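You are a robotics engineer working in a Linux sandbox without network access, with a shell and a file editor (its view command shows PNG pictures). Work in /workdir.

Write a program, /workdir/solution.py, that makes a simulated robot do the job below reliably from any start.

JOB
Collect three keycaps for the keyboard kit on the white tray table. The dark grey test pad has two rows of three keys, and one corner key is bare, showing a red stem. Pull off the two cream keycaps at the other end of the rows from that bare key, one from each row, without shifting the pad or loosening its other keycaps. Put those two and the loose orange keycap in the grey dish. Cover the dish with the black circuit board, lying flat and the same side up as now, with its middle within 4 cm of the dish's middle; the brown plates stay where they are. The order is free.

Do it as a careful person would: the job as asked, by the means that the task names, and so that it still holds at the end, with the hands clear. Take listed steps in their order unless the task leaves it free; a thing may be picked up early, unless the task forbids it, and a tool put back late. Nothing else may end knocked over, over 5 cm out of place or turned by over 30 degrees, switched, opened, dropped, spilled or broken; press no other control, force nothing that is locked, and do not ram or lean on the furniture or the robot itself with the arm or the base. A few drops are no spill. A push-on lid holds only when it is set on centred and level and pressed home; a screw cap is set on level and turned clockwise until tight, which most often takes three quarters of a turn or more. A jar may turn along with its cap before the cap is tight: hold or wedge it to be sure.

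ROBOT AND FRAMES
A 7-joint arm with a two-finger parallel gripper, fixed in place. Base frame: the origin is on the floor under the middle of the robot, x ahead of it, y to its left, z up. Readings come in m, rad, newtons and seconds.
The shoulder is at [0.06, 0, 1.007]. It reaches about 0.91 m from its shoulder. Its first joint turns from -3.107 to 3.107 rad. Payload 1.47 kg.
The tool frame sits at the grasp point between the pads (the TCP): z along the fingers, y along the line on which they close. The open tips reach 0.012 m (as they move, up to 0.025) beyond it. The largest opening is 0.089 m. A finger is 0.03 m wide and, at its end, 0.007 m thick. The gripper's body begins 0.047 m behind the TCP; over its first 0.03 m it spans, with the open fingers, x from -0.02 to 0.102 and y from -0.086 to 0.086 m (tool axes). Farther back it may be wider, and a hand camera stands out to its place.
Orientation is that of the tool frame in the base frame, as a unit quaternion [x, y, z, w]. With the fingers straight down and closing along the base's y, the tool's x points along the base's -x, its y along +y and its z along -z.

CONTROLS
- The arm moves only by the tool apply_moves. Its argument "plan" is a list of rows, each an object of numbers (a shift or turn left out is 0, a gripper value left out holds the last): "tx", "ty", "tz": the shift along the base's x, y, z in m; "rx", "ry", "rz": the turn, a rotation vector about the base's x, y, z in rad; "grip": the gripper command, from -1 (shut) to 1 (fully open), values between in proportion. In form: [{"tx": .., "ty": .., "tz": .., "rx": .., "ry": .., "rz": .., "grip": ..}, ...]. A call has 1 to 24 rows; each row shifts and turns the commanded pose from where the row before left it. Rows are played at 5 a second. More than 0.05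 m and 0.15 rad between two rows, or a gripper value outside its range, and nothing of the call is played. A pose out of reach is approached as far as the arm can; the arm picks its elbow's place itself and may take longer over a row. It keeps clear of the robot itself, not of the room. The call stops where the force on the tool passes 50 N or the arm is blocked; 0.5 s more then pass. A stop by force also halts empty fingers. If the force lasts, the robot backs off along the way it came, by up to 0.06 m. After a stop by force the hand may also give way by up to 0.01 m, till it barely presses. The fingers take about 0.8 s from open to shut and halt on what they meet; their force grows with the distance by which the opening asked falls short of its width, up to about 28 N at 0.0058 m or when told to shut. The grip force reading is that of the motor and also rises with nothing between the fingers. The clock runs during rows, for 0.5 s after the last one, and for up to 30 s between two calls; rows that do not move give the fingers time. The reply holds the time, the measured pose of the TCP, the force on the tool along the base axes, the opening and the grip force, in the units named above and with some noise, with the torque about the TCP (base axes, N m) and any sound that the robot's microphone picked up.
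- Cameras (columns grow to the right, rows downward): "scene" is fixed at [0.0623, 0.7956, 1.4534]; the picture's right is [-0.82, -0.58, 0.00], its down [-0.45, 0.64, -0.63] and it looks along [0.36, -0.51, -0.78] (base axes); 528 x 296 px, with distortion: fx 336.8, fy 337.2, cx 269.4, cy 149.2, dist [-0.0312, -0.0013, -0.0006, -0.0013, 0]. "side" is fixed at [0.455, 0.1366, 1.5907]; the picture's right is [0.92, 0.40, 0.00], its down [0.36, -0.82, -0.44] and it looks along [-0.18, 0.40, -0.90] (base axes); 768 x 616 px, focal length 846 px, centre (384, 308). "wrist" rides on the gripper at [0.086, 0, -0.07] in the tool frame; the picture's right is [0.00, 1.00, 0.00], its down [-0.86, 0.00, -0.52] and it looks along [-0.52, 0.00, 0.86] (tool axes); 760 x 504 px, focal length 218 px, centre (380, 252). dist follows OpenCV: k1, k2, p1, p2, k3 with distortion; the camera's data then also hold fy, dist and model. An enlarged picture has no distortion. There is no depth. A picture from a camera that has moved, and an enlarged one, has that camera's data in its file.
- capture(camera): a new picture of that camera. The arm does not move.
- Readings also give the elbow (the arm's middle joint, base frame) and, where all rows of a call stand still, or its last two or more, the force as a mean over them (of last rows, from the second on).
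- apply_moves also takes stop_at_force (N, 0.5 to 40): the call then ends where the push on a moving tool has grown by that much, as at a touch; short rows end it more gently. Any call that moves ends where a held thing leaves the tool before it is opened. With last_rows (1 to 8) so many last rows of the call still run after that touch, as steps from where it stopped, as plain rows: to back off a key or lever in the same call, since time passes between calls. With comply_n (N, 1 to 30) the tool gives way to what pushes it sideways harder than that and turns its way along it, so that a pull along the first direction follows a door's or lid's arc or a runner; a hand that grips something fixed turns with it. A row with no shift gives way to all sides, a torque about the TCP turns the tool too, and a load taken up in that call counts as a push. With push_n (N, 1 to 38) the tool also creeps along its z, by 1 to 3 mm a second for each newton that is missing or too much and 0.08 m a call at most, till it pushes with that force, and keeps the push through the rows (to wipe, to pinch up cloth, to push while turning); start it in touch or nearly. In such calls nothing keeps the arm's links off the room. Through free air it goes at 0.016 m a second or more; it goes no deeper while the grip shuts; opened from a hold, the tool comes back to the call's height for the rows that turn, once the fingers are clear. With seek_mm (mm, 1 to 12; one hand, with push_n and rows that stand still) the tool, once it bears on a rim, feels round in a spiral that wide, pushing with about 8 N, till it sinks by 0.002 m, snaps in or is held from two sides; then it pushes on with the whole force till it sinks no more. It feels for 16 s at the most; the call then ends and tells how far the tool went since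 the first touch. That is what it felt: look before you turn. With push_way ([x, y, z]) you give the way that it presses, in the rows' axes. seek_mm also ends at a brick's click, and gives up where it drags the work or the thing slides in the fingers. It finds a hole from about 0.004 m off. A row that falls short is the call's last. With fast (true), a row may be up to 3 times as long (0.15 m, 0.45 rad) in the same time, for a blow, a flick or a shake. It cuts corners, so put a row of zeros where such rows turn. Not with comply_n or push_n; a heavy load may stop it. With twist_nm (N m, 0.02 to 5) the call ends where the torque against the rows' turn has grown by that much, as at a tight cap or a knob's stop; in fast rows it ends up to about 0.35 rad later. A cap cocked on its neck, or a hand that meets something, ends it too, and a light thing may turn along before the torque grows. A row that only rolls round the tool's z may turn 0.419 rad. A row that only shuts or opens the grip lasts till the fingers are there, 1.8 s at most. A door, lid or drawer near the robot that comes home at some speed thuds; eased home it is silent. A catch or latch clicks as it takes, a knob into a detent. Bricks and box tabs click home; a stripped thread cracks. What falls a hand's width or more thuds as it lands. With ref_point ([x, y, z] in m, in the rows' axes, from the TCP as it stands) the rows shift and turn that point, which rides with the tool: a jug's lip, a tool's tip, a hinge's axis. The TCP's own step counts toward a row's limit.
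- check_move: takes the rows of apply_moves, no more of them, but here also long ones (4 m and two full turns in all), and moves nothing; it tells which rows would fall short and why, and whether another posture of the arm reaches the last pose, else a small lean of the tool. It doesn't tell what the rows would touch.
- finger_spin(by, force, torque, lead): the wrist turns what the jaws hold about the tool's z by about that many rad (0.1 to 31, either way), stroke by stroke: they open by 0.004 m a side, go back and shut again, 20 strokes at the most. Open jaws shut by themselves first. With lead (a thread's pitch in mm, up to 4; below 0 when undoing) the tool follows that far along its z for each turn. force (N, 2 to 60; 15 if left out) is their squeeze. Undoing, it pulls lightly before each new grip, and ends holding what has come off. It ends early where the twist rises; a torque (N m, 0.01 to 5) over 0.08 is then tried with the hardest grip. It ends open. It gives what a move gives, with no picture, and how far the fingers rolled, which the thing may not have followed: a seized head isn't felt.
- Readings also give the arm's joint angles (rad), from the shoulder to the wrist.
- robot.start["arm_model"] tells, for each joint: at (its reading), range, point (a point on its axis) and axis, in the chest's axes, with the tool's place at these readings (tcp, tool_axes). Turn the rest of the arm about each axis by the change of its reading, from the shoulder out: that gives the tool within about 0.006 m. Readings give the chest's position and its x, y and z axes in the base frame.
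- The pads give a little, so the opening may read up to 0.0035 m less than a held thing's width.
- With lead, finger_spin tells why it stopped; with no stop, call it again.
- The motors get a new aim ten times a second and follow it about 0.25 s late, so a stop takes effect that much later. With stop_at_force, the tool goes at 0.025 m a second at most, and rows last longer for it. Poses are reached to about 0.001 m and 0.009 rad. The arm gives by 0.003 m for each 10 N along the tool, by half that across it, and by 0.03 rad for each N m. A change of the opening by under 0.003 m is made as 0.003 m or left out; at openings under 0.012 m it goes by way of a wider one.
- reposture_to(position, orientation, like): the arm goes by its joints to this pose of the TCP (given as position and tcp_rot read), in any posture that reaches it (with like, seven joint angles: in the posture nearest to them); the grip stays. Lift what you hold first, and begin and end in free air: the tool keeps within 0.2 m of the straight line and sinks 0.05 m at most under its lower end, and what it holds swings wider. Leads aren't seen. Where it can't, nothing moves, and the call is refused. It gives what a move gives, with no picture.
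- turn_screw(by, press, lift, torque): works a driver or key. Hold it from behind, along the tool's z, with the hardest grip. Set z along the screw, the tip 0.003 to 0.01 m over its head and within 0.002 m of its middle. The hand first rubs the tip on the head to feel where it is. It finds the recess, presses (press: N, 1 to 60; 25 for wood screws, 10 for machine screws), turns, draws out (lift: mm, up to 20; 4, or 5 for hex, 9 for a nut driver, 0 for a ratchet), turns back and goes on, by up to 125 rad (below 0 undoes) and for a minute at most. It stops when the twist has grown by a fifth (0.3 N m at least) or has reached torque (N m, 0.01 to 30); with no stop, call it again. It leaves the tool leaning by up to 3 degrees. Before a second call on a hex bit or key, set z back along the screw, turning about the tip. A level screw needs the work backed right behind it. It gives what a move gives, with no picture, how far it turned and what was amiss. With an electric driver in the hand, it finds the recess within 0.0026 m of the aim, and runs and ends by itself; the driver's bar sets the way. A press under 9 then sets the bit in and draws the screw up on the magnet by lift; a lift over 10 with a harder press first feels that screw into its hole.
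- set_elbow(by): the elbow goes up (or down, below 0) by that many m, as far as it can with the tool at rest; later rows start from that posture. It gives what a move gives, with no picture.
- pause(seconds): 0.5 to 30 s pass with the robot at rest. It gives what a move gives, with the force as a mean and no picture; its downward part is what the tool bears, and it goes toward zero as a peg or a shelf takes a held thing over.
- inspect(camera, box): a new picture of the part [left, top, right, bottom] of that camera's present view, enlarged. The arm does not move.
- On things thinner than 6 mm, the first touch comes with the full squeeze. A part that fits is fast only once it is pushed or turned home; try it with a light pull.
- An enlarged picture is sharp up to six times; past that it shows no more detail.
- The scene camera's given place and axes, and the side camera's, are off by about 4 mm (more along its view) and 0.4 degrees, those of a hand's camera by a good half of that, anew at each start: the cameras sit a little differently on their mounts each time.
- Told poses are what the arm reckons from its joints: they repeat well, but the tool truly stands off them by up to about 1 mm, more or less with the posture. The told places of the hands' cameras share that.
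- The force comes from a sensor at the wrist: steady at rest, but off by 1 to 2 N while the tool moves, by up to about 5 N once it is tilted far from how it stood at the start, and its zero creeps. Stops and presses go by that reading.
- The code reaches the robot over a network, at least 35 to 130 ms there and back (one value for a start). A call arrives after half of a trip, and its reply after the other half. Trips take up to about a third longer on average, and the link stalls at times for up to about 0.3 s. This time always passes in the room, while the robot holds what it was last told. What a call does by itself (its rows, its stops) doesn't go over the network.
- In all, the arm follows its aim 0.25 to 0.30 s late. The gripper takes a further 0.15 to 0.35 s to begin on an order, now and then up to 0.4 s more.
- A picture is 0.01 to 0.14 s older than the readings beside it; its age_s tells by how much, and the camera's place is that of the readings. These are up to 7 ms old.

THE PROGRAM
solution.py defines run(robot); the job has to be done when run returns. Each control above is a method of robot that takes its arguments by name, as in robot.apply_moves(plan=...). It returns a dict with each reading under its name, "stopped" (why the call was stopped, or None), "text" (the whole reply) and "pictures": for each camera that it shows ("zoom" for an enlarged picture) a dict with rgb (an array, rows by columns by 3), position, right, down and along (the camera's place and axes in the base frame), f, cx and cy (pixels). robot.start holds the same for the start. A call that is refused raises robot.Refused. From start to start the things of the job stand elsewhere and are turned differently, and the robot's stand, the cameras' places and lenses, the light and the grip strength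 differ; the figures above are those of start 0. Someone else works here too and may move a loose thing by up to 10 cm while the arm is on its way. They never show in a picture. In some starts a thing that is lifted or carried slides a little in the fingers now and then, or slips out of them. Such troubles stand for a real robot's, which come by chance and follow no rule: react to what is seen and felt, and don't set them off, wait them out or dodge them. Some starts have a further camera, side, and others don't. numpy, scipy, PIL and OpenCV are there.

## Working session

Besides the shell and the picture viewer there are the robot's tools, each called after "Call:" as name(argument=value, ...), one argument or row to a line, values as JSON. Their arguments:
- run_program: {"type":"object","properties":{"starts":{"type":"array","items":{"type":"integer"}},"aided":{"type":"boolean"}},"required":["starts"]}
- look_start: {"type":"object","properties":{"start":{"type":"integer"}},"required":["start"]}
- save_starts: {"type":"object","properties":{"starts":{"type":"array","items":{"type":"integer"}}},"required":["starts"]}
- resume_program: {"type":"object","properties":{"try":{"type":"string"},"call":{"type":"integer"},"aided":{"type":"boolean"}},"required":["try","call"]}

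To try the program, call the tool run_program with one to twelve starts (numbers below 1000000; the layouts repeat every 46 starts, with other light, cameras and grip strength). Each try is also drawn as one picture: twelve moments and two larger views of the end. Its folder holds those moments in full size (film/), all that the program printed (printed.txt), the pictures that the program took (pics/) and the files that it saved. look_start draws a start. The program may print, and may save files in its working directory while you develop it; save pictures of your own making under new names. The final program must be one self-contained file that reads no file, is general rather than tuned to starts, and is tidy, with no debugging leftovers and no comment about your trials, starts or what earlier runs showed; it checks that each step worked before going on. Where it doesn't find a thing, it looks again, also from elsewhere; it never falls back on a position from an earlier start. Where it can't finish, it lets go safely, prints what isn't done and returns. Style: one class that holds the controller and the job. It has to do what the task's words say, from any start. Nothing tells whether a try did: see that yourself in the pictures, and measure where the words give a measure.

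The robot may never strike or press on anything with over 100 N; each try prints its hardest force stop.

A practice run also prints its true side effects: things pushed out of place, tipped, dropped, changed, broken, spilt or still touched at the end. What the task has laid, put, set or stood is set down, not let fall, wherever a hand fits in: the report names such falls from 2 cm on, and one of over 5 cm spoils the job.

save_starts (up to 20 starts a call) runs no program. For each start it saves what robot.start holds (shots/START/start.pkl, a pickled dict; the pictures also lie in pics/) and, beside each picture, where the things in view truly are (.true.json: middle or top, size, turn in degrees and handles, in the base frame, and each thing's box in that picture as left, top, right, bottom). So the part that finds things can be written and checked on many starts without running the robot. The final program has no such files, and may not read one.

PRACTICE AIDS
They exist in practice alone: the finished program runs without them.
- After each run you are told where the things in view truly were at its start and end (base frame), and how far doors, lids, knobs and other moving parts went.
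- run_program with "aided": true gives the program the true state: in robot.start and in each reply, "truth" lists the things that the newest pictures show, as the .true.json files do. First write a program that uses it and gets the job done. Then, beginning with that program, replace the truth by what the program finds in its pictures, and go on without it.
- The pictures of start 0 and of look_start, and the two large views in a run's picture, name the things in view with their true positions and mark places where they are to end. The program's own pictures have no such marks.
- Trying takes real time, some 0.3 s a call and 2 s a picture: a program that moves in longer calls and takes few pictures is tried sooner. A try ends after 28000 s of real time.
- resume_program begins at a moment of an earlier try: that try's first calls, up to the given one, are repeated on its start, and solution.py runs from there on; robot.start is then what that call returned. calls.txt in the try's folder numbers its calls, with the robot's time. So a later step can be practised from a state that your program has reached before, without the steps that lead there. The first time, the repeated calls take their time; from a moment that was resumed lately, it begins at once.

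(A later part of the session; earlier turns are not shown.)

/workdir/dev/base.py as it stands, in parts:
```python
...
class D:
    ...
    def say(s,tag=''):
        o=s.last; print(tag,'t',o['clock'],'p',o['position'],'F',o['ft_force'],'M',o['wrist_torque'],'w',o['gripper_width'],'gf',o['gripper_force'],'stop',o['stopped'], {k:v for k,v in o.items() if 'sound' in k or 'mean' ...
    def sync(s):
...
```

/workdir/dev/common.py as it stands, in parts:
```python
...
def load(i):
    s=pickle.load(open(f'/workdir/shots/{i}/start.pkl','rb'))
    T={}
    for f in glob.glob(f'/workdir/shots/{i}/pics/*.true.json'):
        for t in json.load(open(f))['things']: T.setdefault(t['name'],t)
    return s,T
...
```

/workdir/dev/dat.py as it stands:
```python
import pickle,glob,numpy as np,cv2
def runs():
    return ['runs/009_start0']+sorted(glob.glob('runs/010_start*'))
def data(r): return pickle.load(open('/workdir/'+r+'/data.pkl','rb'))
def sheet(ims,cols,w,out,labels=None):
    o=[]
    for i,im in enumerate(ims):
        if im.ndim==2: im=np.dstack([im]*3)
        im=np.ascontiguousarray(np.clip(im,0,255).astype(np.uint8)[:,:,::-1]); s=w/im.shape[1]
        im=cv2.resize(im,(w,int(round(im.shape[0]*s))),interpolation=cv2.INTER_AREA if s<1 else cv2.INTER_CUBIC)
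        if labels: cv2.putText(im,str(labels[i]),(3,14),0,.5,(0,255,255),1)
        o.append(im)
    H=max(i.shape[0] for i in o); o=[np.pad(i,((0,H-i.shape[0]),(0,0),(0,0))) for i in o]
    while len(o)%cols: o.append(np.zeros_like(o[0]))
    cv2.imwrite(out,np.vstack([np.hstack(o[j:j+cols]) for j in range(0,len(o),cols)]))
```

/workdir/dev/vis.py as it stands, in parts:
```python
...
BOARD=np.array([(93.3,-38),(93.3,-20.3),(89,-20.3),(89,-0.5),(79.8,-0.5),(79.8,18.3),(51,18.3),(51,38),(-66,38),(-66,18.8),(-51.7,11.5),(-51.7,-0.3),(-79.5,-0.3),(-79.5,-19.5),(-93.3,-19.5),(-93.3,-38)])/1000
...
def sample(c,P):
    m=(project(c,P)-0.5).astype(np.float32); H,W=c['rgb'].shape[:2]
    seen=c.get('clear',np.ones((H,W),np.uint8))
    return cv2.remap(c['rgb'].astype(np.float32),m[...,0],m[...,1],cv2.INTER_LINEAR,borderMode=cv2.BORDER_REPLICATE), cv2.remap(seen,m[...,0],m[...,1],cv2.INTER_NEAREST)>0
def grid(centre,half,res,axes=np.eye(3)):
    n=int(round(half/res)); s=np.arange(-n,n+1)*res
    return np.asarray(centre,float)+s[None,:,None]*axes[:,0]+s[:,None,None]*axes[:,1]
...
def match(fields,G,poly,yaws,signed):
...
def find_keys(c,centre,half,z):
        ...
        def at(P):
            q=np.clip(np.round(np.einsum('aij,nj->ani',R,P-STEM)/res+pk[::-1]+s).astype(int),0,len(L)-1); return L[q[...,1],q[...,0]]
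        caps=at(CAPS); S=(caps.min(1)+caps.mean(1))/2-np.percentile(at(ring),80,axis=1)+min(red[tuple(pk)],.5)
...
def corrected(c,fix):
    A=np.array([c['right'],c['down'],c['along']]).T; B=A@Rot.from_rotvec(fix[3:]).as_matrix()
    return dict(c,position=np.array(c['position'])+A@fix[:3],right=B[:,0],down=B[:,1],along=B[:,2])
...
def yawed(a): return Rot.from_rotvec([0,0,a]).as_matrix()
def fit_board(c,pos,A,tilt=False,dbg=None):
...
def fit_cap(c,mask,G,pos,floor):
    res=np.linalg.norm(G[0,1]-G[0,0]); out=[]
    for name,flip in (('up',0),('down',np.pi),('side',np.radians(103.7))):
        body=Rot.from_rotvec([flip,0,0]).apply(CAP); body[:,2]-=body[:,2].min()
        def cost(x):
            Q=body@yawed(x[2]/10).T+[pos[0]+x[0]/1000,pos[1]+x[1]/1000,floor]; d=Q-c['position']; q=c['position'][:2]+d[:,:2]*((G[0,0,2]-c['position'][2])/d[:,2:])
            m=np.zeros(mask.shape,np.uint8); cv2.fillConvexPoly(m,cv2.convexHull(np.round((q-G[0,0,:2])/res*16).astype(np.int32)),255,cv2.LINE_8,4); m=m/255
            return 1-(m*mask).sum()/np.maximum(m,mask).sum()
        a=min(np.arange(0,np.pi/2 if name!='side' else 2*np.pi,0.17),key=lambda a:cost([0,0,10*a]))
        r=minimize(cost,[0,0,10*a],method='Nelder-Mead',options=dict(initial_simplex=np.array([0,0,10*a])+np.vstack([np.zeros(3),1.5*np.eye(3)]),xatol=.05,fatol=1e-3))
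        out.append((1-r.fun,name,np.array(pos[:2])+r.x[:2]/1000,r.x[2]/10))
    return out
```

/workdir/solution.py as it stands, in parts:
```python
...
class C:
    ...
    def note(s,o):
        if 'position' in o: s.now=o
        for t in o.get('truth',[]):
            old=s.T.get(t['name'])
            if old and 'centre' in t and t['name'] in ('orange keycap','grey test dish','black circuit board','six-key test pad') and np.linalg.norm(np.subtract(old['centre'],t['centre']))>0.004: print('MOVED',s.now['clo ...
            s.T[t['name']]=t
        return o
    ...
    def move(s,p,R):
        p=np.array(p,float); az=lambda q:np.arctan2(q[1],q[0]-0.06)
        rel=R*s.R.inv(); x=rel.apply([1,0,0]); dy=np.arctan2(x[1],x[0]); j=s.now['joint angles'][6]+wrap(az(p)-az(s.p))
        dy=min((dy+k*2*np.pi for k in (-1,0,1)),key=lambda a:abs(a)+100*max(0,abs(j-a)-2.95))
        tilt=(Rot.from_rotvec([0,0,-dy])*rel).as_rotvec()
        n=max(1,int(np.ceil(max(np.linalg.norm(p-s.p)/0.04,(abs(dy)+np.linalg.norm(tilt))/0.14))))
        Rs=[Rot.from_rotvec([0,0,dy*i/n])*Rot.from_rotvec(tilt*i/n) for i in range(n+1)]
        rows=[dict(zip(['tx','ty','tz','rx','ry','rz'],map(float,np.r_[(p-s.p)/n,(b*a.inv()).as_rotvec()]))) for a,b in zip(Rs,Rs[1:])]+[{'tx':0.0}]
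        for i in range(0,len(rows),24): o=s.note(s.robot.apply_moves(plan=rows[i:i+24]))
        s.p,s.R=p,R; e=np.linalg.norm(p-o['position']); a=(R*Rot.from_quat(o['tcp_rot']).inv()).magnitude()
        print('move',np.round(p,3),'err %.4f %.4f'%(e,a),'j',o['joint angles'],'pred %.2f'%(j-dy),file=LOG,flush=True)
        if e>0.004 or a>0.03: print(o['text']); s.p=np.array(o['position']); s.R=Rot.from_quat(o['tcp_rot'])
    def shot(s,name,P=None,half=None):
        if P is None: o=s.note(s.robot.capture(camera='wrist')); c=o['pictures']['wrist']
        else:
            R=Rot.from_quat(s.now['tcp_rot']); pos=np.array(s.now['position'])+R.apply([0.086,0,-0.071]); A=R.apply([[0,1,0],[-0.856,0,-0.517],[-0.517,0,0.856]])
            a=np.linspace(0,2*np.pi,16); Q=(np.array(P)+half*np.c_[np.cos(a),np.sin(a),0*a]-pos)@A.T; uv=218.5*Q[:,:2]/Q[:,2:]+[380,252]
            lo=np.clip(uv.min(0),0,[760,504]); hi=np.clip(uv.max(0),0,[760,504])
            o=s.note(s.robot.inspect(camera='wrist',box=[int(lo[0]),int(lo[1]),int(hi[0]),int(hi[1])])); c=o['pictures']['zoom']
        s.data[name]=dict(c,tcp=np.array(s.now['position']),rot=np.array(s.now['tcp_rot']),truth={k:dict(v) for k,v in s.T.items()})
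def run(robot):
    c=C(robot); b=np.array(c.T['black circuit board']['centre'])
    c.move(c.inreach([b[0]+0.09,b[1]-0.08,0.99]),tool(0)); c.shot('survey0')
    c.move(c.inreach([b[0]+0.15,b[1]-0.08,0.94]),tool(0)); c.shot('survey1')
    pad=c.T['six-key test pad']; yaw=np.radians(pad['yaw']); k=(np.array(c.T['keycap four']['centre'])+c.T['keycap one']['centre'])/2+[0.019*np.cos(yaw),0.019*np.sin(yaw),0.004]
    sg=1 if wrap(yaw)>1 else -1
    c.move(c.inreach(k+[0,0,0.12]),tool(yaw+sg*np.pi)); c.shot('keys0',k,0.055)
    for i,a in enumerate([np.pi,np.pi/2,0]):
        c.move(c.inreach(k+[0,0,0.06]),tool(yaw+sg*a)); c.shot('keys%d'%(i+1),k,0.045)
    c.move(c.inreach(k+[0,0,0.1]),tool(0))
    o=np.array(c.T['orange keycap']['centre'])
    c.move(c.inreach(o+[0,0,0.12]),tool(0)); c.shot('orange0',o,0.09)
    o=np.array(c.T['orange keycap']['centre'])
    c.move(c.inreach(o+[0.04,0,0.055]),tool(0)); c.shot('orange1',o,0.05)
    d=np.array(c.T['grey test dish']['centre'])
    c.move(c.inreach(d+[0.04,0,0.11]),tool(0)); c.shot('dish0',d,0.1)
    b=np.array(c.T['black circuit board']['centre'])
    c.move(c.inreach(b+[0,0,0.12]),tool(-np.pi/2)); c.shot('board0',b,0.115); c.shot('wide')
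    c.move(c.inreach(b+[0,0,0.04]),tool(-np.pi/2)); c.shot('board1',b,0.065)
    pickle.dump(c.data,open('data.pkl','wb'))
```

```bash
cd /workdir; python3 - <<'E'
import sys,time; sys.path.insert(0,'dev')
from dat import *
from vis import *
np.set_printoptions(suppress=True,precision=1,linewidth=200)
fix=pickle.load(open('dev/fix.pkl','rb'))
ez=dict(zip(runs(),np.array([3.73,1.47,-1.6,.09,4.21,-1.26,-2.6,-.32,4.2,-.28,.38,1.99])/1000))
acc={}
for r in runs():
    d=data(r); T=d['board0']['truth']; b=np.array(T['black circuit board']['centre'])
    for v in ('survey0','board0'):
        c=corrected(d[v],fix[r]); c['position']=c['position']-[0,0,ez[r]]
        p,A,q=fit_board(c,np.array([b[0],b[1],0.7476]),yawed(np.radians(92.2)))
        G=grid(p,0.105,0.0002,A)[240:-240]; img,ok=sample(c,G); acc.setdefault(v,[]).append(img/img.mean()*110); acc.setdefault(v+'z',[]).append(p[2]*1000)
print(np.array(acc['board0z']),np.array(acc['survey0z']))
ims=[]
for v in ('survey0','board0'):
    im=np.ascontiguousarray(cv2.resize(np.mean(acc[v],0),None,fx=1.8,fy=1.8,interpolation=cv2.INTER_CUBIC)); h,w=im.shape[:2]
    cv2.polylines(im,[np.round((BOARD/0.0002*1.8+[w/2-.5,h/2-.5])*16).astype(np.int32)],True,(255,0,0),1,cv2.LINE_8,4); ims.append(im)
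sheet(ims[1:],1,1890,'dev/m.png')
E
```

```text
[745.8 748.2 746.8 747.1 748.1 747.9 749.2 746.9 747.6 749.4 748.1 746.6] [743.9 746.9 744.8 744.3 746.  746.9 749.6 747.7 744.4 751.  746.  743.9]
```

View /workdir/dev/m.png

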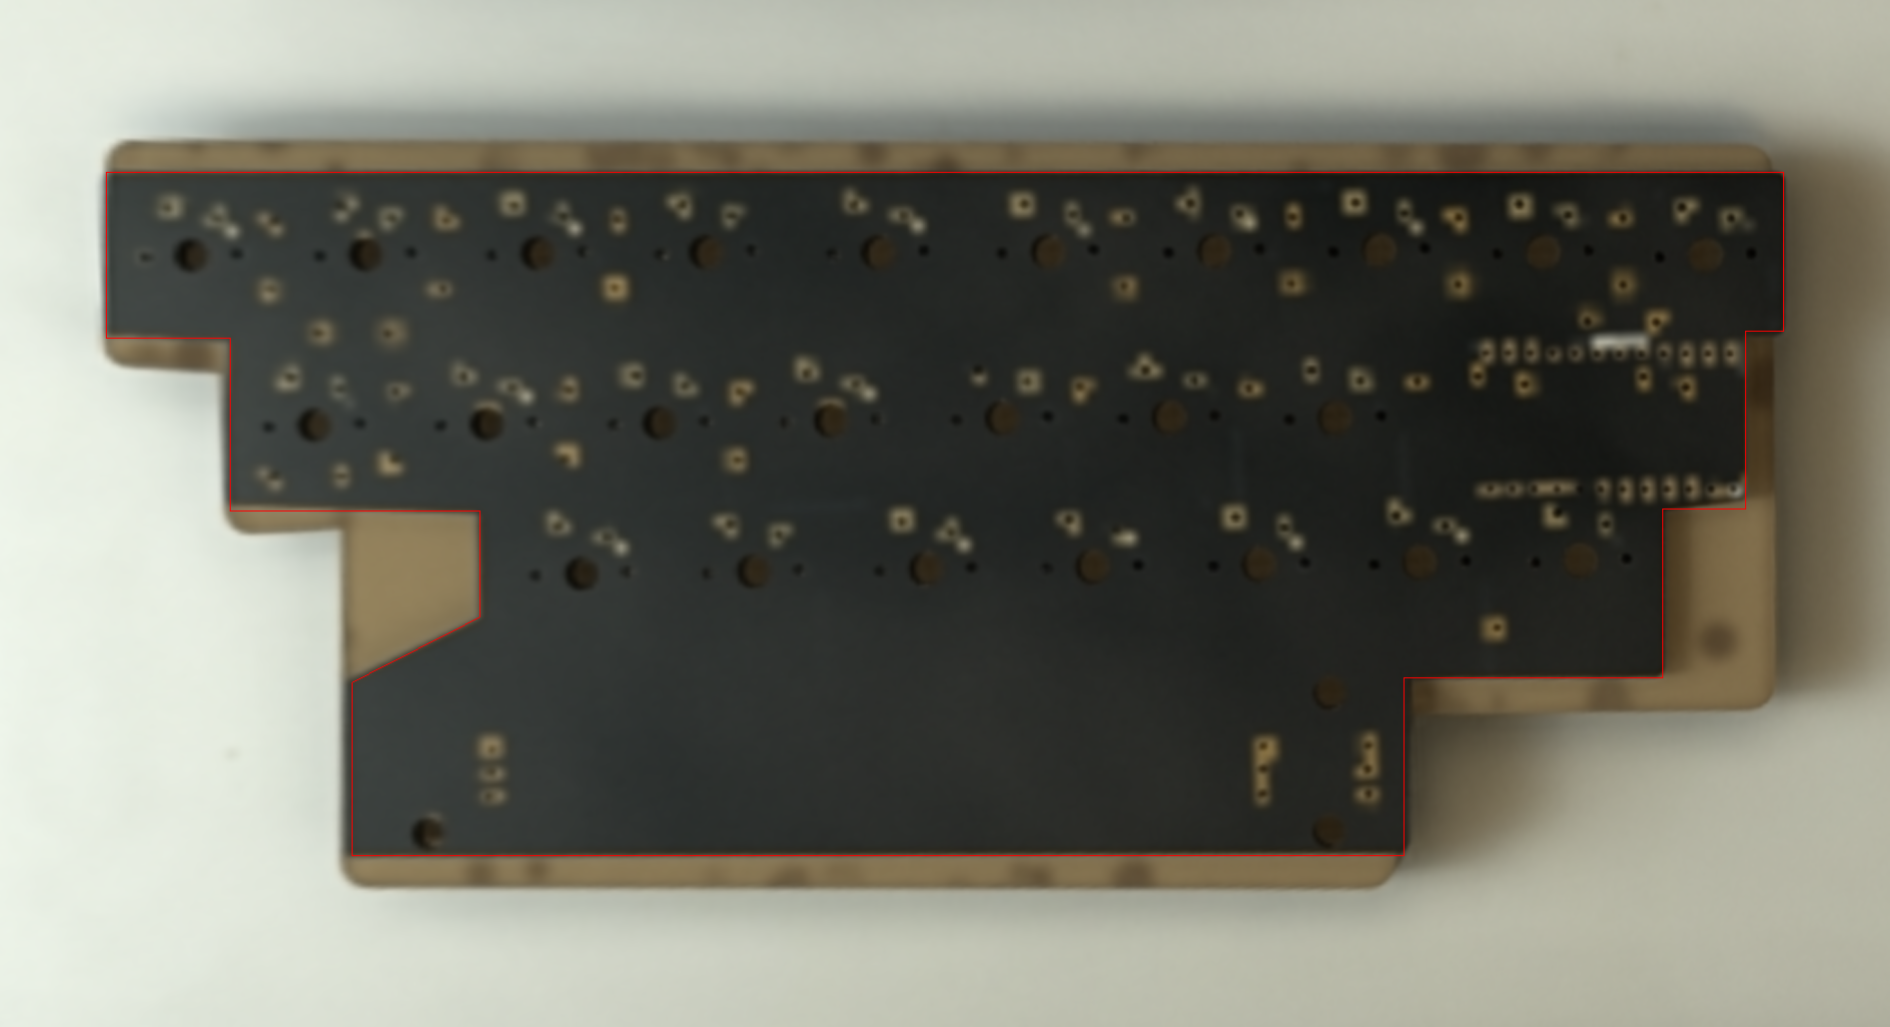

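```bash
cd /workdir; cat > dev/sol.py <<'E'
"""Collect three keycaps in the grey dish and cover the dish with the circuit board."""
import cv2
import numpy as np
from scipy.ndimage import gaussian_filter1d
from scipy.optimize import least_squares, minimize
from scipy.spatial.transform import Rotation

UP = np.array([0.0, 0.0, 1.0])
FINGERS_DOWN = Rotation.from_quat([0, 1, 0, 0])
FULL_OPENING = 0.0888
FINGER_WIDTH, FINGER_THICKNESS = 0.030, 0.007

# Shapes in metres, each in its own frame. Heights count from the tray's floor.
TRAY_HALF, TRAY_RIM_WIDTH, TRAY_RIM_HEIGHT = np.array([0.190, 0.245]), 0.012, 0.015
DISH_HALF, DISH_WALL, DISH_HEIGHT, DISH_FLOOR = np.array([0.0565, 0.0465]), 0.007, 0.018, 0.004
BOARD_WIDTH, BOARD_THICKNESS, BOARD_HEIGHT = 0.076, 0.0016, 0.0076
BOARD_OUTLINE = np.array([
    (93.3, -38), (93.3, -20.3), (89, -20.3), (89, -0.5), (79.8, -0.5), (79.8, 18.3), (51, 18.3),
    (51, 38), (-66, 38), (-66, 18.8), (-51.7, 11.5), (-51.7, -0.3), (-79.5, -0.3),
    (-79.5, -19.5), (-93.3, -19.5), (-93.3, -38)]) / 1000
PLATES_HALF = np.array([0.095, 0.043])
CAP_WIDTH, CAP_TOP_WIDTH, CAP_HEIGHT = 0.018, 0.0136, 0.009

# The pad's frame lies amid the key tops, with x along the rows towards the bare key.
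KEY_PITCH, KEY_HEIGHT, PAD_HEIGHT = 0.01905, 0.0135, 0.0165
PAD_HALF, PAD_MIDDLE = np.array([0.05, 0.05]), np.array([0.0, 0.0255, 0.0])
CAPPED_KEYS = np.array([(-1, 0.5), (-1, -0.5), (0, 0.5), (0, -0.5), (1, 0.5)]) * KEY_PITCH
BARE_KEY = np.array([1, -0.5]) * KEY_PITCH


class KeycapJob:
    """The controller, the vision and the steps of the job."""

    def __init__(self, robot):
        self.robot = robot
        self.reading = robot.start
        wrist = self.as_view(robot.start["pictures"]["wrist"])
        self.mount = (self.rotation.inv().apply(wrist["position"] - self.position),
                      self.rotation.inv().as_matrix() @ self.view_axes(wrist))
        self.lens = {key: wrist[key] for key in ("f", "cx", "cy")}
        self.picture_size = wrist["rgb"].shape[1::-1]
        self.camera_fix = np.zeros(6)
        self.level = None
        self.tray = self.plates = self.board = self.dish = self.pad = None
        self.in_dish = []

    # ------------------------------------------------------------------ geometry

    @staticmethod
    def wrap(angle, period=2 * np.pi):
        return (angle + period / 2) % period - period / 2

    @staticmethod
    def yawed(angle):
        cos, sin = np.cos(angle), np.sin(angle)
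        return np.array([[cos, -sin, 0], [sin, cos, 0], [0, 0, 1]])

    @staticmethod
    def yaw_of(axes):
        return np.arctan2(axes[1, 0], axes[0, 0])

    @staticmethod
    def tilt_of(axes):
        return np.arccos(np.clip(axes[2, 2], -1, 1))

    @staticmethod
    def lifted(points, height=0.0):
        """Plane points with a third coordinate."""
        points = np.asarray(points, float)[..., :2]
        return np.concatenate([points, np.full(points.shape[:-1] + (1,), height)], -1)

    @staticmethod
    def rounded_box(half, radius):
        corners = []
        for quarter, sign in enumerate([(1, 1), (-1, 1), (-1, -1), (1, -1)]):
            angle = (quarter + np.linspace(0, 1, 4)) * np.pi / 2
            corners.append((half - radius) * sign + radius * np.c_[np.cos(angle), np.sin(angle)])
        return np.vstack(corners)

    @staticmethod
    def along_outline(outline, spacing):
        """Evenly spread points of an anticlockwise polygon and their outward normals."""
        points, normals = [], []
        for start, end in zip(outline, np.roll(outline, -1, 0)):
            side, length = end - start, np.linalg.norm(end - start)
            count = max(1, round(length / spacing))
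            points.append(start + (np.arange(count)[:, None] + 0.5) / count * side)
            normals.append(np.tile([side[1] / length, -side[0] / length], (count, 1)))
        return np.vstack(points), np.vstack(normals)

    @staticmethod
    def box_distance(points, pose, half):
        """Distance from a rectangle as seen from above, negative inside it."""
        beyond = np.abs((points[..., :2] - pose[0][:2]) @ pose[1][:2, :2]) - half
        return np.linalg.norm(np.maximum(beyond, 0), axis=-1) + np.minimum(beyond.max(-1), 0)

    @staticmethod
    def grid(middle, half, spacing, axes=np.eye(3)):
        steps = np.arange(-round(half / spacing), round(half / spacing) + 1) * spacing
        return middle + steps[None, :, None] * axes[:, 0] + steps[:, None, None] * axes[:, 1]

    @staticmethod
    def tip_reach(opening):
        """How far the fingertips stand beyond the TCP; they swing on links."""
        return np.sqrt(0.055 ** 2 - (opening / 2 - 0.009) ** 2) - 0.030039

    # -------------------------------------------------------------------- motion

    @property
    def position(self):
        return np.array(self.reading["position"])

    @property
    def rotation(self):
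        return Rotation.from_quat(self.reading["tcp_rot"])

    @property
    def opening(self):
        return self.reading["gripper_width"]

    @property
    def heading(self):
        return self.yaw_of((self.rotation * FINGERS_DOWN.inv()).as_matrix())

    @property
    def tips(self):
        return self.position + self.rotation.apply(UP) * self.tip_reach(self.opening)

    @staticmethod
    def tool(axes):
        """Fingers down on a frame and closing along its y; the camera is on its -x side."""
        return Rotation.from_matrix(axes) * FINGERS_DOWN

    @staticmethod
    def row(shift=(0, 0, 0), turn=(0, 0, 0)):
        return dict(zip(("tx", "ty", "tz", "rx", "ry", "rz"), map(float, (*shift, *turn))))

    def play(self, rows, **options):
        """Play any number of rows. Returns why they were stopped, or None."""
        for first in range(0, len(rows), 24):
            self.reading = self.robot.apply_moves(plan=rows[first:first + 24], **options)
            if self.reading["stopped"]:
                break
        return self.reading["stopped"]

    def set_opening(self, opening):
        command = float(np.clip(2 * opening / FULL_OPENING - 1, -1, 1))
        self.play([{"grip": command}, self.row()])

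    def force(self):
        """The mean force on the resting tool."""
        self.reading = self.robot.pause(seconds=0.5)
        return np.array(self.reading["mean force"])

    def overreach(self, position, margin=0.008):
        """How far a place lies beyond what the arm reaches with the fingers down."""
        shoulder = self.shoulder()
        rise = position[2] + 0.247 - shoulder[2]
        reach = np.sqrt(max((0.6488 - margin) ** 2 - rise ** 2, 0)) + 0.076
        return np.linalg.norm(position[:2] - shoulder[:2]) - reach

    def shoulder(self):
        return np.array(self.robot.start["chest position"]) + [0.06, 0, 0]

    def within_reach(self, position):
        outward = self.lifted(position - self.shoulder())
        return position - outward / np.linalg.norm(outward) * max(self.overreach(position, 0.02), 0)

    def wrist_turn(self, position, heading):
        """The turn to a heading that keeps the last joint in its range, and what it costs."""
        before, after = (np.arctan2(*(place - self.shoulder())[1::-1])
                         for place in (self.position, position))
        joint = self.reading["joint angles"][6] + self.wrap(after - before)
        turns = self.wrap(heading - self.heading) + 2 * np.pi * np.arange(-1, 2)
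        costs = np.abs(turns) + 60 * np.maximum(np.abs(joint - turns) - 2.85, 0)
        return turns[np.argmin(costs)], costs.min()

    def easiest(self, position, axes, count=2):
        """Of a frame's equivalent turns about its z, the one the wrist takes most easily."""
        choices = [axes @ self.yawed(2 * np.pi * k / count) for k in range(count)]
        return min(choices, key=lambda choice: self.wrist_turn(position, self.yaw_of(choice))[1])

    def move(self, position, rotation=None, step=0.04, tolerance=0.003):
        """Go straight to a pose through free air. Returns whether it was reached."""
        rotation = self.rotation if rotation is None else rotation
        heading = self.yaw_of((rotation * FINGERS_DOWN.inv()).as_matrix())
        for attempt in range(4):
            shift, change = position - self.position, rotation * self.rotation.inv()
            if np.linalg.norm(shift) < tolerance and change.magnitude() < 4 * tolerance:
                return True
            turn = (self.wrist_turn(position, heading)[0] if change.magnitude() > 0.05
                    else self.wrap(heading - self.heading))
            lean = (Rotation.from_rotvec(-turn * UP) * change).as_rotvec()
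            count = int(max(np.linalg.norm(shift) / step,
                            (abs(turn) + np.linalg.norm(lean)) / 0.14)) + 1
            path = [Rotation.from_rotvec(turn * part * UP) * Rotation.from_rotvec(lean * part)
                    for part in np.linspace(0, 1, count + 1)]
            self.play([self.row(shift / count, (after * before.inv()).as_rotvec())
                       for before, after in zip(path, path[1:])] + [self.row()])
        return (np.linalg.norm(position - self.position) < 0.004
                and (rotation * self.rotation.inv()).magnitude() < 0.04)

    def travel(self, position, rotation):
        """Go to a pose with an empty hand: up first, and over everything on the tray."""
        height = max(self.level + 0.085, position[2])
        if self.position[2] < self.level + 0.08:
            self.move(self.within_reach(self.lifted(self.position, self.level + 0.085)))
        arrived = self.move(self.within_reach(self.lifted(position, height)), rotation)
        return self.move(position, rotation) if position[2] < height else arrived

    def feel(self, direction, distance, step, force=3.0):
        """Advance until something is touched. Returns whether it was."""
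        goal = self.position @ direction + distance
        for attempt in range(4):
            left = goal - self.position @ direction
            if left < step:
                break
            count = int(np.ceil(left / step))
            stop = self.play([self.row(direction * left / count)] * count, stop_at_force=force)
            if not stop:
                break
            if "left the tool" not in stop:
                return True
        return False

    def touch_down(self, surface, normal=UP, doubt=0.004):
        """Lower the tips onto a surface. Returns how far above it they met something."""
        if not self.feel(-normal, (self.tips - surface) @ normal - doubt, 0.002):
            self.feel(-normal, 2 * doubt + 0.001, 0.0006)
        return (self.tips - surface) @ normal

    # ------------------------------------------------------------------ pictures

    @staticmethod
    def as_view(picture):
        view = {key: np.array(value) if isinstance(value, (list, tuple)) else value
                for key, value in picture.items()}
        view["clear"] = np.ones(view["rgb"].shape[:2], np.uint8)
        return view

    @staticmethod
    def view_axes(view):
        return np.array([view["right"], view["down"], view["along"]]).T

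    def corrected(self, view, fix):
        """A view with its camera shifted and turned, in the camera's own axes."""
        axes = self.view_axes(view)
        right, down, along = (axes @ Rotation.from_rotvec(fix[3:]).as_matrix()).T
        return dict(view, position=view["position"] + axes @ fix[:3],
                    right=right, down=down, along=along)

    def project(self, view, points):
        local = (points - view["position"]) @ self.view_axes(view)
        x, y = np.moveaxis(local[..., :2] / np.maximum(local[..., 2:], 0.005), -1, 0)
        if view.get("dist") is not None:
            k1, k2, p1, p2, k3 = view["dist"]
            square = np.minimum(x * x + y * y, 2.0)
            gain = 1 + k1 * square + k2 * square ** 2 + k3 * square ** 3
            x, y = (x * gain + 2 * p1 * x * y + p2 * (square + 2 * x * x),
                    y * gain + 2 * p2 * x * y + p1 * (square + 2 * y * y))
        return np.stack([view["f"] * x + view["cx"], view.get("fy", view["f"]) * y + view["cy"]], -1)

    def onto_plane(self, view, pixels, pose):
        """Where the rays through pixels of an undistorted view meet a frame's xy plane."""
        rays = self.lifted((pixels - [view["cx"], view["cy"]]) / view["f"], 1.0)
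        rays, eye = rays @ self.view_axes(view).T @ pose[1], (view["position"] - pose[0]) @ pose[1]
        return eye[:2] - rays[..., :2] * eye[2] / rays[..., 2:]

    def sample(self, view, points):
        """The colours at a table of points, and which of the points the view shows."""
        image = view["rgb"].astype(np.float32)
        pixels = (self.project(view, points) - 0.5).astype(np.float32)
        stride = np.median(np.linalg.norm(np.diff(pixels, axis=1), axis=-1))
        if stride > 1.3:
            image = cv2.GaussianBlur(image, (0, 0), 0.4 * min(stride, 4))
        return (cv2.remap(image, pixels, None, cv2.INTER_LINEAR, borderMode=cv2.BORDER_REPLICATE),
                cv2.remap(view["clear"], pixels, None, cv2.INTER_NEAREST) > 0)

    def hide(self, view, points):
        """Mark the part of a view behind a convex body as not seen."""
        pixels = np.clip(self.project(view, points), -20000, 20000).astype(np.int32)
        cv2.fillConvexPoly(view["clear"], cv2.convexHull(pixels), 0)

    def look(self, point=None, radius=None):
        """A wrist picture, enlarged around a point if one is given, with the hand masked."""
        picture = None
        if point is not None:
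            right, down, along = (self.rotation.as_matrix() @ self.mount[1]).T
            camera = dict(self.lens, right=right, down=down, along=along,
                          position=self.position + self.rotation.apply(self.mount[0]))
            box = self.zoom_box(camera, point, radius, self.picture_size)
            if box:
                picture = self.robot.inspect(camera="wrist", box=box)["pictures"]["zoom"]
        picture = picture or self.robot.capture(camera="wrist")["pictures"]["wrist"]
        view = self.corrected(self.as_view(picture), self.camera_fix)
        inner, tip = self.opening / 2 - 0.004, self.tip_reach(self.opening) + 0.004
        for side in (1, -1):
            finger = [(x, side * y, z) for x in (-0.019, 0.019) for y, z in (
                (inner, tip), (inner + 0.016, tip), (inner, -0.047), (inner + 0.045, -0.03))]
            self.hide(view, self.position + self.rotation.apply(finger))
        body = [(x, y, z) for x, z in ((0.038, -0.047), (-0.02, -0.08)) for y in (-0.3, 0.3)]
        self.hide(view, self.position + self.rotation.apply(body))
        return view

    def zoom_box(self, camera, point, radius, size):
        pixels = self.project(camera, point + self.lifted(self.rounded_box(np.full(2, radius), radius)))
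        low, high = np.clip(pixels.min(0), 0, size), np.clip(pixels.max(0), 0, size)
        return [int(value) for value in (*low, *high)] if (high - low).min() > 30 else None

    def fixed_views(self, point, radius):
        """Enlarged pictures of a place from whichever fixed cameras the room has."""
        for name, picture in self.robot.start["pictures"].items():
            if name != "wrist":
                camera = self.as_view(picture)
                box = self.zoom_box(camera, point, radius, camera["rgb"].shape[1::-1])
                if box:
                    yield self.as_view(self.robot.inspect(camera=name, box=box)["pictures"]["zoom"])

    def view_from_above(self, point, height, radius, axes=None):
        """Go over a point and look at it from between straight above and the camera's axis."""
        axes = self.yawed(self.heading) if axes is None else axes
        axes = self.easiest(point, axes, 2)
        self.travel(self.within_reach(point + 0.035 * axes[:, 0] + height * UP), self.tool(axes))
        return self.look(point, radius)

    def surveys(self):
        """Wide pictures of the tray, each from another place."""
        middle, axes = self.tray
        near = np.sign((self.shoulder() - middle) @ axes[:, 1]) * axes[:, 1]
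        axes = self.easiest(middle, axes)
        for across, nearer, height, turn in ((0.02, 0.12, 0.24, 0), (0.12, 0.08, 0.2, 0),
                                             (-0.02, 0.1, 0.24, np.pi), (0, -0.05, 0.18, np.pi / 2)):
            place = self.lifted(middle + across * axes[:, 0] + nearer * near, self.level + height)
            self.travel(self.within_reach(place), self.tool(axes @ self.yawed(turn)))
            yield self.look()

    # ------------------------------------------------------------------ outlines

    def match_outline(self, view, outline, middle, half, spacing, yaws, channel, sign, least_seen=0.75):
        """Search a level square for an outline. Returns its score and pose.

        The sign is 1 for a shape darker than its ground, -1 for a lighter one, 0 for either.
        """
        points, normals = self.along_outline(outline, spacing / 2)
        radius = int(np.linalg.norm(outline, axis=1).max() / spacing) + 2
        places = self.grid(middle, half + radius * spacing, spacing)
        image, seen = self.sample(view, places)
        shade = cv2.GaussianBlur(np.log(image[..., channel] + 10), (0, 0), 0.7)
        slope = (cv2.Sobel(shade, -1, 1, 0) + 1j * cv2.Sobel(shade, -1, 0, 1)) / 8
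        slope /= np.hypot(np.abs(slope), 0.1 if sign else 0.02)
        seen = cv2.erode(seen.astype(np.float32), np.ones((5, 5), np.uint8))
        slope = (slope * sign if sign else slope ** 2) * seen
        fields = [slope.real.astype(np.float32), slope.imag.astype(np.float32), seen]
        best = (-1.0, None)
        for yaw in yaws:
            axes = self.yawed(yaw)
            columns, rows = (np.round(points @ axes[:2, :2].T / spacing).astype(int) + radius).T
            facing = (normals @ [1, 1j] * np.exp(1j * yaw)) ** (1 if sign else 2)
            sums = []
            for field, weights in zip(fields, (facing.real, facing.imag, 1.0)):
                kernel = np.zeros((2 * radius + 1,) * 2, np.float32)
                np.add.at(kernel, (rows, columns), weights / len(points))
                sums.append(cv2.matchTemplate(field, kernel, cv2.TM_CCORR))
            scores = (sums[0] + sums[1]) / np.maximum(sums[2], least_seen)
            row, column = np.unravel_index(np.argmax(scores), scores.shape)
            if scores[row, column] > best[0]:
                best = (float(scores[row, column]), (places[row + radius, column + radius], axes))
        return best

    def find_edges(self, view, pose, points, normals, reach, channel, sign, thickness):
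        """The sharpest step across an outline near each of its points, as pixels."""
        middle, axes = pose
        pixel = np.linalg.norm(middle - view["position"]) / view["f"]
        reach = max(reach, 2.5 * pixel)
        offsets = np.linspace(-reach, reach, 41)
        facing = ((((view["position"] - middle) @ axes)[:2] - points) * normals).sum(1) > 0
        points = np.c_[points, -thickness * facing]
        across = self.lifted(normals)
        image, seen = self.sample(
            view, middle + (points[:, None] + offsets[:, None] * across[:, None]) @ axes.T)
        shade = sign * image[..., channel]
        blur = max(1.0, 0.7 * pixel / (offsets[1] - offsets[0]))
        slope = gaussian_filter1d(shade, blur, axis=1, order=1)
        relative = slope / (gaussian_filter1d(image[..., channel], blur, axis=1) + 10) ** 1.3
        peak = np.argmax((relative * np.exp(-0.5 * (offsets / reach) ** 2))[:, 3:-3], 1) + 3
        index, around = np.arange(len(points)), peak[:, None] + np.arange(-3, 4)
        weights = np.maximum(slope[index[:, None], around], 1e-6) ** 2
        found = points + across * ((weights * offsets[around]).sum(1) / weights.sum(1))[:, None]
        outer, inner = (image[index, np.clip(peak + k, 0, 40), channel] + 10 for k in (8, -8))
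        good = seen.all(1) & ((outer / inner) ** sign > 1.2)
        pixels = self.project(view, middle + found[good] @ axes.T)
        return pixels, points[good], normals[good], seen.all(1).sum()

    def fit_outline(self, views, outline, pose, channel, sign, thickness, freedom):
        """Fit a pose to the edges in views, given how freely it may shift and turn.

        Returns the share of the visible outline that agrees, and the pose.
        """
        points, normals = self.along_outline(outline, 0.003)
        for reach in (0.008, 0.004, 0.002, 0.0015):
            edges = [self.find_edges(view, pose, points, normals, reach, channel, sign, thickness)
                     for view in views]
            if sum(len(edge[0]) for edge in edges) < 20:
                return 0.0, pose

            def moved(change):
                return pose[0] + change[:3], Rotation.from_rotvec(change[3:]).as_matrix() @ pose[1]

            def misfit(change):
                middle, axes = moved(change)
                gaps = []
                for view, (pixels, model, across, _) in zip(views, edges):
                    planes = (middle + model[:, 2:] * axes[:, 2], axes)
                    gaps.append(((self.onto_plane(view, pixels, planes) - model[:, :2]) * across).sum(1))
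                return np.r_[np.concatenate(gaps) / max(0.0003, 0.15 * reach), change / freedom]

            fit = least_squares(misfit, np.zeros(6), loss="cauchy", x_scale=[0.001] * 3 + [0.01] * 3)
            pose = moved(fit.x)
        return (np.abs(fit.fun[:-6]) < 2.5).sum() / sum(edge[3] for edge in edges), pose
E
cat > dev/sol2.py <<'E'

    # ------------------------------------------------------ tray, board and dish

    def spot_board(self, view, middle, half, spacing, heights):
        """The board's rough pose in a view, searched at several heights, and its score."""
        return max((self.match_outline(view, BOARD_OUTLINE, self.lifted(middle, height), half, spacing,
                                       np.radians(np.arange(0, 360, 6)), 0, 1) for height in heights),
                   key=lambda match: match[0])

    def fit_board(self, views, pose, may_tilt=False):
        tilt = 1.0 if may_tilt else 1e-5
        return self.fit_outline(views, BOARD_OUTLINE, pose, 0, 1, BOARD_THICKNESS,
                                np.array([1, 1, 0.05, tilt, tilt, 1]))

    def board_sightings(self):
        """Places that may hold the board: first by the start pictures, then all round."""
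        heights = self.position[2] - np.array([0.31, 0.25, 0.19])
        matches = [self.spot_board(self.as_view(picture), self.shoulder(), 0.8, 0.005, heights)
                   for picture in self.robot.start["pictures"].values()]
        for score, pose in sorted(matches, key=lambda match: -match[0]):
            if score > 0.65:
                yield pose[0]
        start = np.arctan2(*(self.position - self.shoulder())[1::-1])
        for turn in (0, 0.6, 1.2, 0.3, -0.6, -1.2):
            yield self.lifted(self.shoulder() + 0.45 * self.yawed(start + turn)[:, 0], heights[1])

    def find_tray(self):
        """Find the board, and from it the tray and the height of its floor."""
        height = self.position[2]
        for place in self.board_sightings():
            self.move(self.within_reach(self.lifted(place, height)))
            view = self.look()
            score, pose = self.spot_board(view, place, 0.25, 0.004, place[2] + np.arange(-0.06, 0.07, 0.02))
            if score < 0.7:
                continue
            for _ in range(2):
                agreement, pose = self.fit_board([view], pose)
            if agreement < 0.7:
                continue
            self.board = self.plates = pose
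            self.level = pose[0][2] - BOARD_HEIGHT
            if self.spot_tray(view):
                return True
        return False

    def spot_tray(self, view):
        outline = self.rounded_box(TRAY_HALF, 0.012)
        score, pose = self.match_outline(view, outline, self.lifted(self.board[0], self.level + TRAY_RIM_HEIGHT),
                                         0.2, 0.004, np.radians(np.arange(0, 180, 2)), 2, -1, 0.6)
        if score > 0.45:
            self.tray = pose
        return score > 0.45

    def fit_tray(self, view):
        """Set the tray's rim right where a view shows it."""
        agreement, pose = self.fit_outline([view], self.rounded_box(TRAY_HALF, 0.012), self.tray, 2, -1, 0.0,
                                           np.array([0.003, 0.003, 1e-6, 1e-5, 1e-5, 0.002]))
        if agreement > 0.5:
            self.tray = pose

    def spot_dish(self, view, middle, half, least_seen=0.75):
        """The pose of the dish's rim near a place in a view, or None."""
        score, pose = self.match_outline(
            view, self.rounded_box(DISH_HALF, 0.01), self.lifted(middle, self.level + DISH_HEIGHT), half, 0.0015,
            np.radians(np.arange(0, 180, 3)), 1, 0, least_seen)
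        return pose if score > 0.6 else None

    def find_dish(self):
        """Find the dish with a free hand. Returns a close view of it, or None."""
        for wide in self.surveys() if self.dish is None else [None]:
            if wide is not None:
                self.dish = self.spot_dish(wide, self.tray[0], 0.2)
            if self.dish is not None:
                view = self.view_from_above(self.dish[0], 0.11, 0.11)
                self.dish = self.spot_dish(view, self.dish[0], 0.05)
                if self.dish is not None:
                    return view
                if wide is None:
                    return self.find_dish()
        return None

    def track_dish(self, mask=None):
        """Find the dish again without leaving the place, as when something is held.

        Returns how far it lies from where it was last seen, or None if no camera shows it.
        """
        before, view = self.dish[0], self.look()
        if mask is not None:
            self.hide(view, mask)
        pose = self.spot_dish(view, before, 0.12, 0.45)
        if pose is None:
            sightings = (self.spot_dish(fixed, before, 0.13, 0.6) for fixed in self.fixed_views(before, 0.2))
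            pose = next((found for found in sightings if found is not None), None)
        if pose is None:
            return None
        turn = self.wrap(self.yaw_of(pose[1]) - self.yaw_of(self.dish[1]), np.pi)
        self.dish = pose[0], self.dish[1] @ self.yawed(turn)
        return np.linalg.norm(pose[0] - before) + 0.05 * abs(turn)

    # ------------------------------------------------------------------- the pad

    @staticmethod
    def redness(image):
        red, green, blue = np.moveaxis(np.log(image + 6), -1, 0)
        return red - np.maximum(green, blue) - 0.8 * np.abs(green - blue)

    def spot_pad(self, view):
        """The pad's rough pose in a wide view, from a red stem beside light caps on a dark case."""
        spacing = 0.001
        places = self.grid(self.lifted(self.tray[0], self.level + PAD_HEIGHT + KEY_HEIGHT), 0.28, spacing)
        image, seen = self.sample(view, places)
        seen &= self.box_distance(places, self.tray, TRAY_HALF) < 0.02
        red = cv2.GaussianBlur(self.redness(image), (0, 0), 1.2) * seen
        shade = np.log(cv2.blur(image.mean(2), (7, 7)) + 10)
        case = np.array([(x, 0.028) for x in np.arange(-0.03, 0.031, 0.01)]
                        + [(x, y) for x in (-0.036, 0.036) for y in np.arange(-0.01, 0.03, 0.01)])
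        turns = np.array([self.yawed(yaw) for yaw in np.radians(np.arange(0, 360, 3))])
        layout = np.einsum("aij,nj->ani", turns[:, :2, :2], np.vstack([CAPPED_KEYS, case]) - BARE_KEY)
        best = (1.0, None)
        for row, column in np.argwhere((red == cv2.dilate(red, np.ones((9, 9)))) & (red > 0.25)):
            for nudge in self.grid(np.zeros(3), 0.002, 0.002).reshape(-1, 3):
                index = np.round((layout + nudge[:2]) / spacing).astype(int) + (column, row)
                index = np.clip(index, 0, len(shade) - 1)
                caps, dark = np.split(shade[index[..., 1], index[..., 0]], [len(CAPPED_KEYS)], 1)
                scores = ((caps.min(1) + caps.mean(1)) / 2 - np.percentile(dark, 80, axis=1)
                          + min(red[row, column], 0.5))
                if scores.max() > best[0]:
                    axes = turns[np.argmax(scores)]
                    best = (scores.max(), (places[row, column] + nudge - axes @ self.lifted(BARE_KEY), axes))
        return best[1]

    def find_legends(self, view, keys):
        """The pixels of the digits on the given keys, or None unless all are seen."""
        spacing = 0.00015
        places = self.grid(self.pad[0], 0.042, spacing, self.pad[1])
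        image, seen = self.sample(view, places)
        shade = cv2.GaussianBlur(image.mean(2), (0, 0), 1.0)
        paper = cv2.morphologyEx(shade, cv2.MORPH_CLOSE, cv2.getStructuringElement(cv2.MORPH_ELLIPSE, (17, 17)))
        ink = 1 - shade / (paper + 1)
        count, labels, stats, _ = cv2.connectedComponentsWithStats((ink > 0.22).astype(np.uint8))
        light, digits = np.percentile(paper, 90), []
        for label in range(1, count):
            width, height = stats[label, 2:4] * spacing
            if 0.0025 < width < 0.008 and 0.0045 < height < 0.009 and stats[label, 4] * spacing ** 2 > 4e-6:
                blot = cv2.dilate((labels == label).astype(np.uint8), np.ones((5, 5), np.uint8)) > 0
                ground = paper[blot]
                if ground.min() > 0.6 * ground.max() and ground.mean() > 0.45 * light and seen[blot].all():
                    digits.append(np.average(places[blot], 0, np.maximum(ink[blot] - 0.08, 0)))
        if len(digits) < len(keys):
            return None
        offsets = ((np.array(digits) - self.pad[0]) @ self.pad[1])[:, None, :2] - keys
        gaps = min((np.linalg.norm(offsets - shift, axis=2) for shift in offsets.reshape(-1, 2)),
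                   key=lambda gaps: gaps.min(0).sum())
        return self.project(view, np.array(digits)[gaps.argmin(0)]) if gaps.min(0).max() < 0.005 else None

    def fit_pad(self, sightings, keys):
        """Fit the pad's pose together with the wrist camera's true place on its mount.

        Returns the mean misfit of the digits, the pose and the change to the camera.
        """
        def moved(change):
            return self.pad[0] + change[6:9], Rotation.from_rotvec(change[9:]).as_matrix() @ self.pad[1]

        def misfit(change):
            gaps = [self.onto_plane(self.corrected(view, change[:6]), pixels, moved(change)) - keys
                    for view, pixels in sightings]
            return np.r_[np.ravel(gaps) / 0.0002, (self.camera_fix + change[:6]) / ([0.002] * 3 + [0.004] * 3)]

        fit = least_squares(misfit, np.zeros(12), x_scale=0.001)
        return 0.0002 * np.sqrt(np.mean(fit.fun[:-6] ** 2)), moved(fit.x), fit.x[:6]

    def measure_pad(self):
        """Look at the keys from three sides; this also calibrates the wrist camera."""
        middle, yaw = self.pad[0], self.yaw_of(self.pad[1])
        side = min((1, -1), key=lambda side: self.wrist_turn(middle, yaw + side * np.pi / 2)[1]
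                   + 9 * self.crosses_stop(middle, yaw, side * np.pi))
        sightings = []
        for turn, height in ((np.pi, 0.12), (np.pi, 0.06), (np.pi / 2, 0.06), (0, 0.06)):
            self.travel(self.within_reach(middle + height * UP), self.tool(self.yawed(yaw + side * turn)))
            view = self.look(middle, 0.05)
            pixels = self.find_legends(view, CAPPED_KEYS)
            if pixels is not None:
                sightings.append((view, pixels))
        if len(sightings) < 3:
            return False
        misfit, pose, change = self.fit_pad(sightings, CAPPED_KEYS)
        if misfit > 0.0008:
            return False
        self.pad = pose
        self.camera_fix = self.camera_fix + change
        return True

    def crosses_stop(self, position, heading, turn):
        """Whether the last joint would meet its stop in a turn that starts at a heading."""
        joint = self.wrap(np.arctan2(*(position - self.shoulder())[1::-1]) - heading - np.pi)
        return abs(joint - turn) > np.pi

    def bare_stems(self):
        """For each of the two end keys, whether its red stem shows."""
        view = self.view_from_above(self.pad[0], 0.09, 0.06, self.pad[1])
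        bare = []
        for key in CAPPED_KEYS[:2]:
            image, _ = self.sample(view, self.grid(self.pad[0] + self.pad[1] @ self.lifted(key, -0.006),
                                                   0.007, 0.0005, self.pad[1]))
            bare.append((self.redness(image) > 0.35).sum() * 0.0005 ** 2 > 10e-6)
        return bare

    def straddle_end_keys(self):
        """Stand the fingertips on the pad's case, one on each side of the two end caps."""
        axes = self.pad[1]
        normal, wide = axes[:, 2], 0.047

        def place(height):
            return self.pad[0] + axes @ [-KEY_PITCH - 0.008, 0, height + self.tip_reach(wide)]

        self.set_opening(wide)
        if not self.move(place(0.015), self.tool(axes), tolerance=0.0007):
            return False
        view = self.look(self.pad[0], 0.05)
        pixels = self.find_legends(view, CAPPED_KEYS)
        if pixels is None or np.abs(self.onto_plane(view, pixels, self.pad) - CAPPED_KEYS).max() > 0.0025:
            return False
        self.move(place(-0.002), self.tool(axes), step=0.006, tolerance=0.0005)
        self.set_opening(0.042)
        error = self.touch_down(self.pad[0] - KEY_HEIGHT * normal, normal, 0.007)
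        if abs(error) > 0.0075:
            return False
        self.pad = self.pad[0] + error * UP, axes
        self.camera_fix[:3] += error * UP @ self.rotation.as_matrix() @ self.mount[1]
        return True

    def lever_caps(self, press):
        """Rock the gripped caps off their stems about the tips' outer corners, which pin the pad."""
        along, across, normal = self.pad[1].T
        rest = self.resting_force
        pivot = np.array([FINGER_WIDTH / 2 - 0.001, 0, self.tip_reach(0.037)])
        step = np.radians(2)
        for angle in [0, 0] + [step] * 10:
            lacking = press - (self.force() - rest) @ normal
            arm, turn = self.rotation.apply(pivot), -angle * across
            shift = (arm - Rotation.from_rotvec(turn).apply(arm) + 0.007 * angle * along
                     - np.clip(0.0003 * lacking, -0.001, 0.002) * normal)
            self.play([self.row(shift, turn)])
        for _ in range(4):
            self.play([self.row(0.002 * normal)])
            if (self.force() - rest) @ normal < -1.5:
                return False
        return True

    def pull_end_caps(self, press):
        """Pull the two end caps. Returns whether they hang in the fingers, clear of the pad."""
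        self.resting_force = self.force()
        if not self.straddle_end_keys():
            return False
        start, rotation = self.position, self.rotation
        self.set_opening(0.028)
        if not 0.033 < self.opening < 0.0395:
            self.set_opening(0.047)
            return False
        if not self.lever_caps(press):
            self.move(start, rotation, step=0.001)
            self.set_opening(0.047)
            return False
        self.move(self.position + 0.008 * self.pad[1][:, 2], step=0.005)
        self.move(self.lifted(self.position, self.carry_height() + self.tip_reach(self.opening)),
                  self.tool(self.yawed(self.heading)), step=0.005)
        return self.opening > 0.031

    def carry_height(self):
        """A height for the fingertips just above the keys."""
        corners = self.pad[0] + self.lifted(CAPPED_KEYS * 1.5) @ self.pad[1].T
        return corners[:, 2].max() + 0.005

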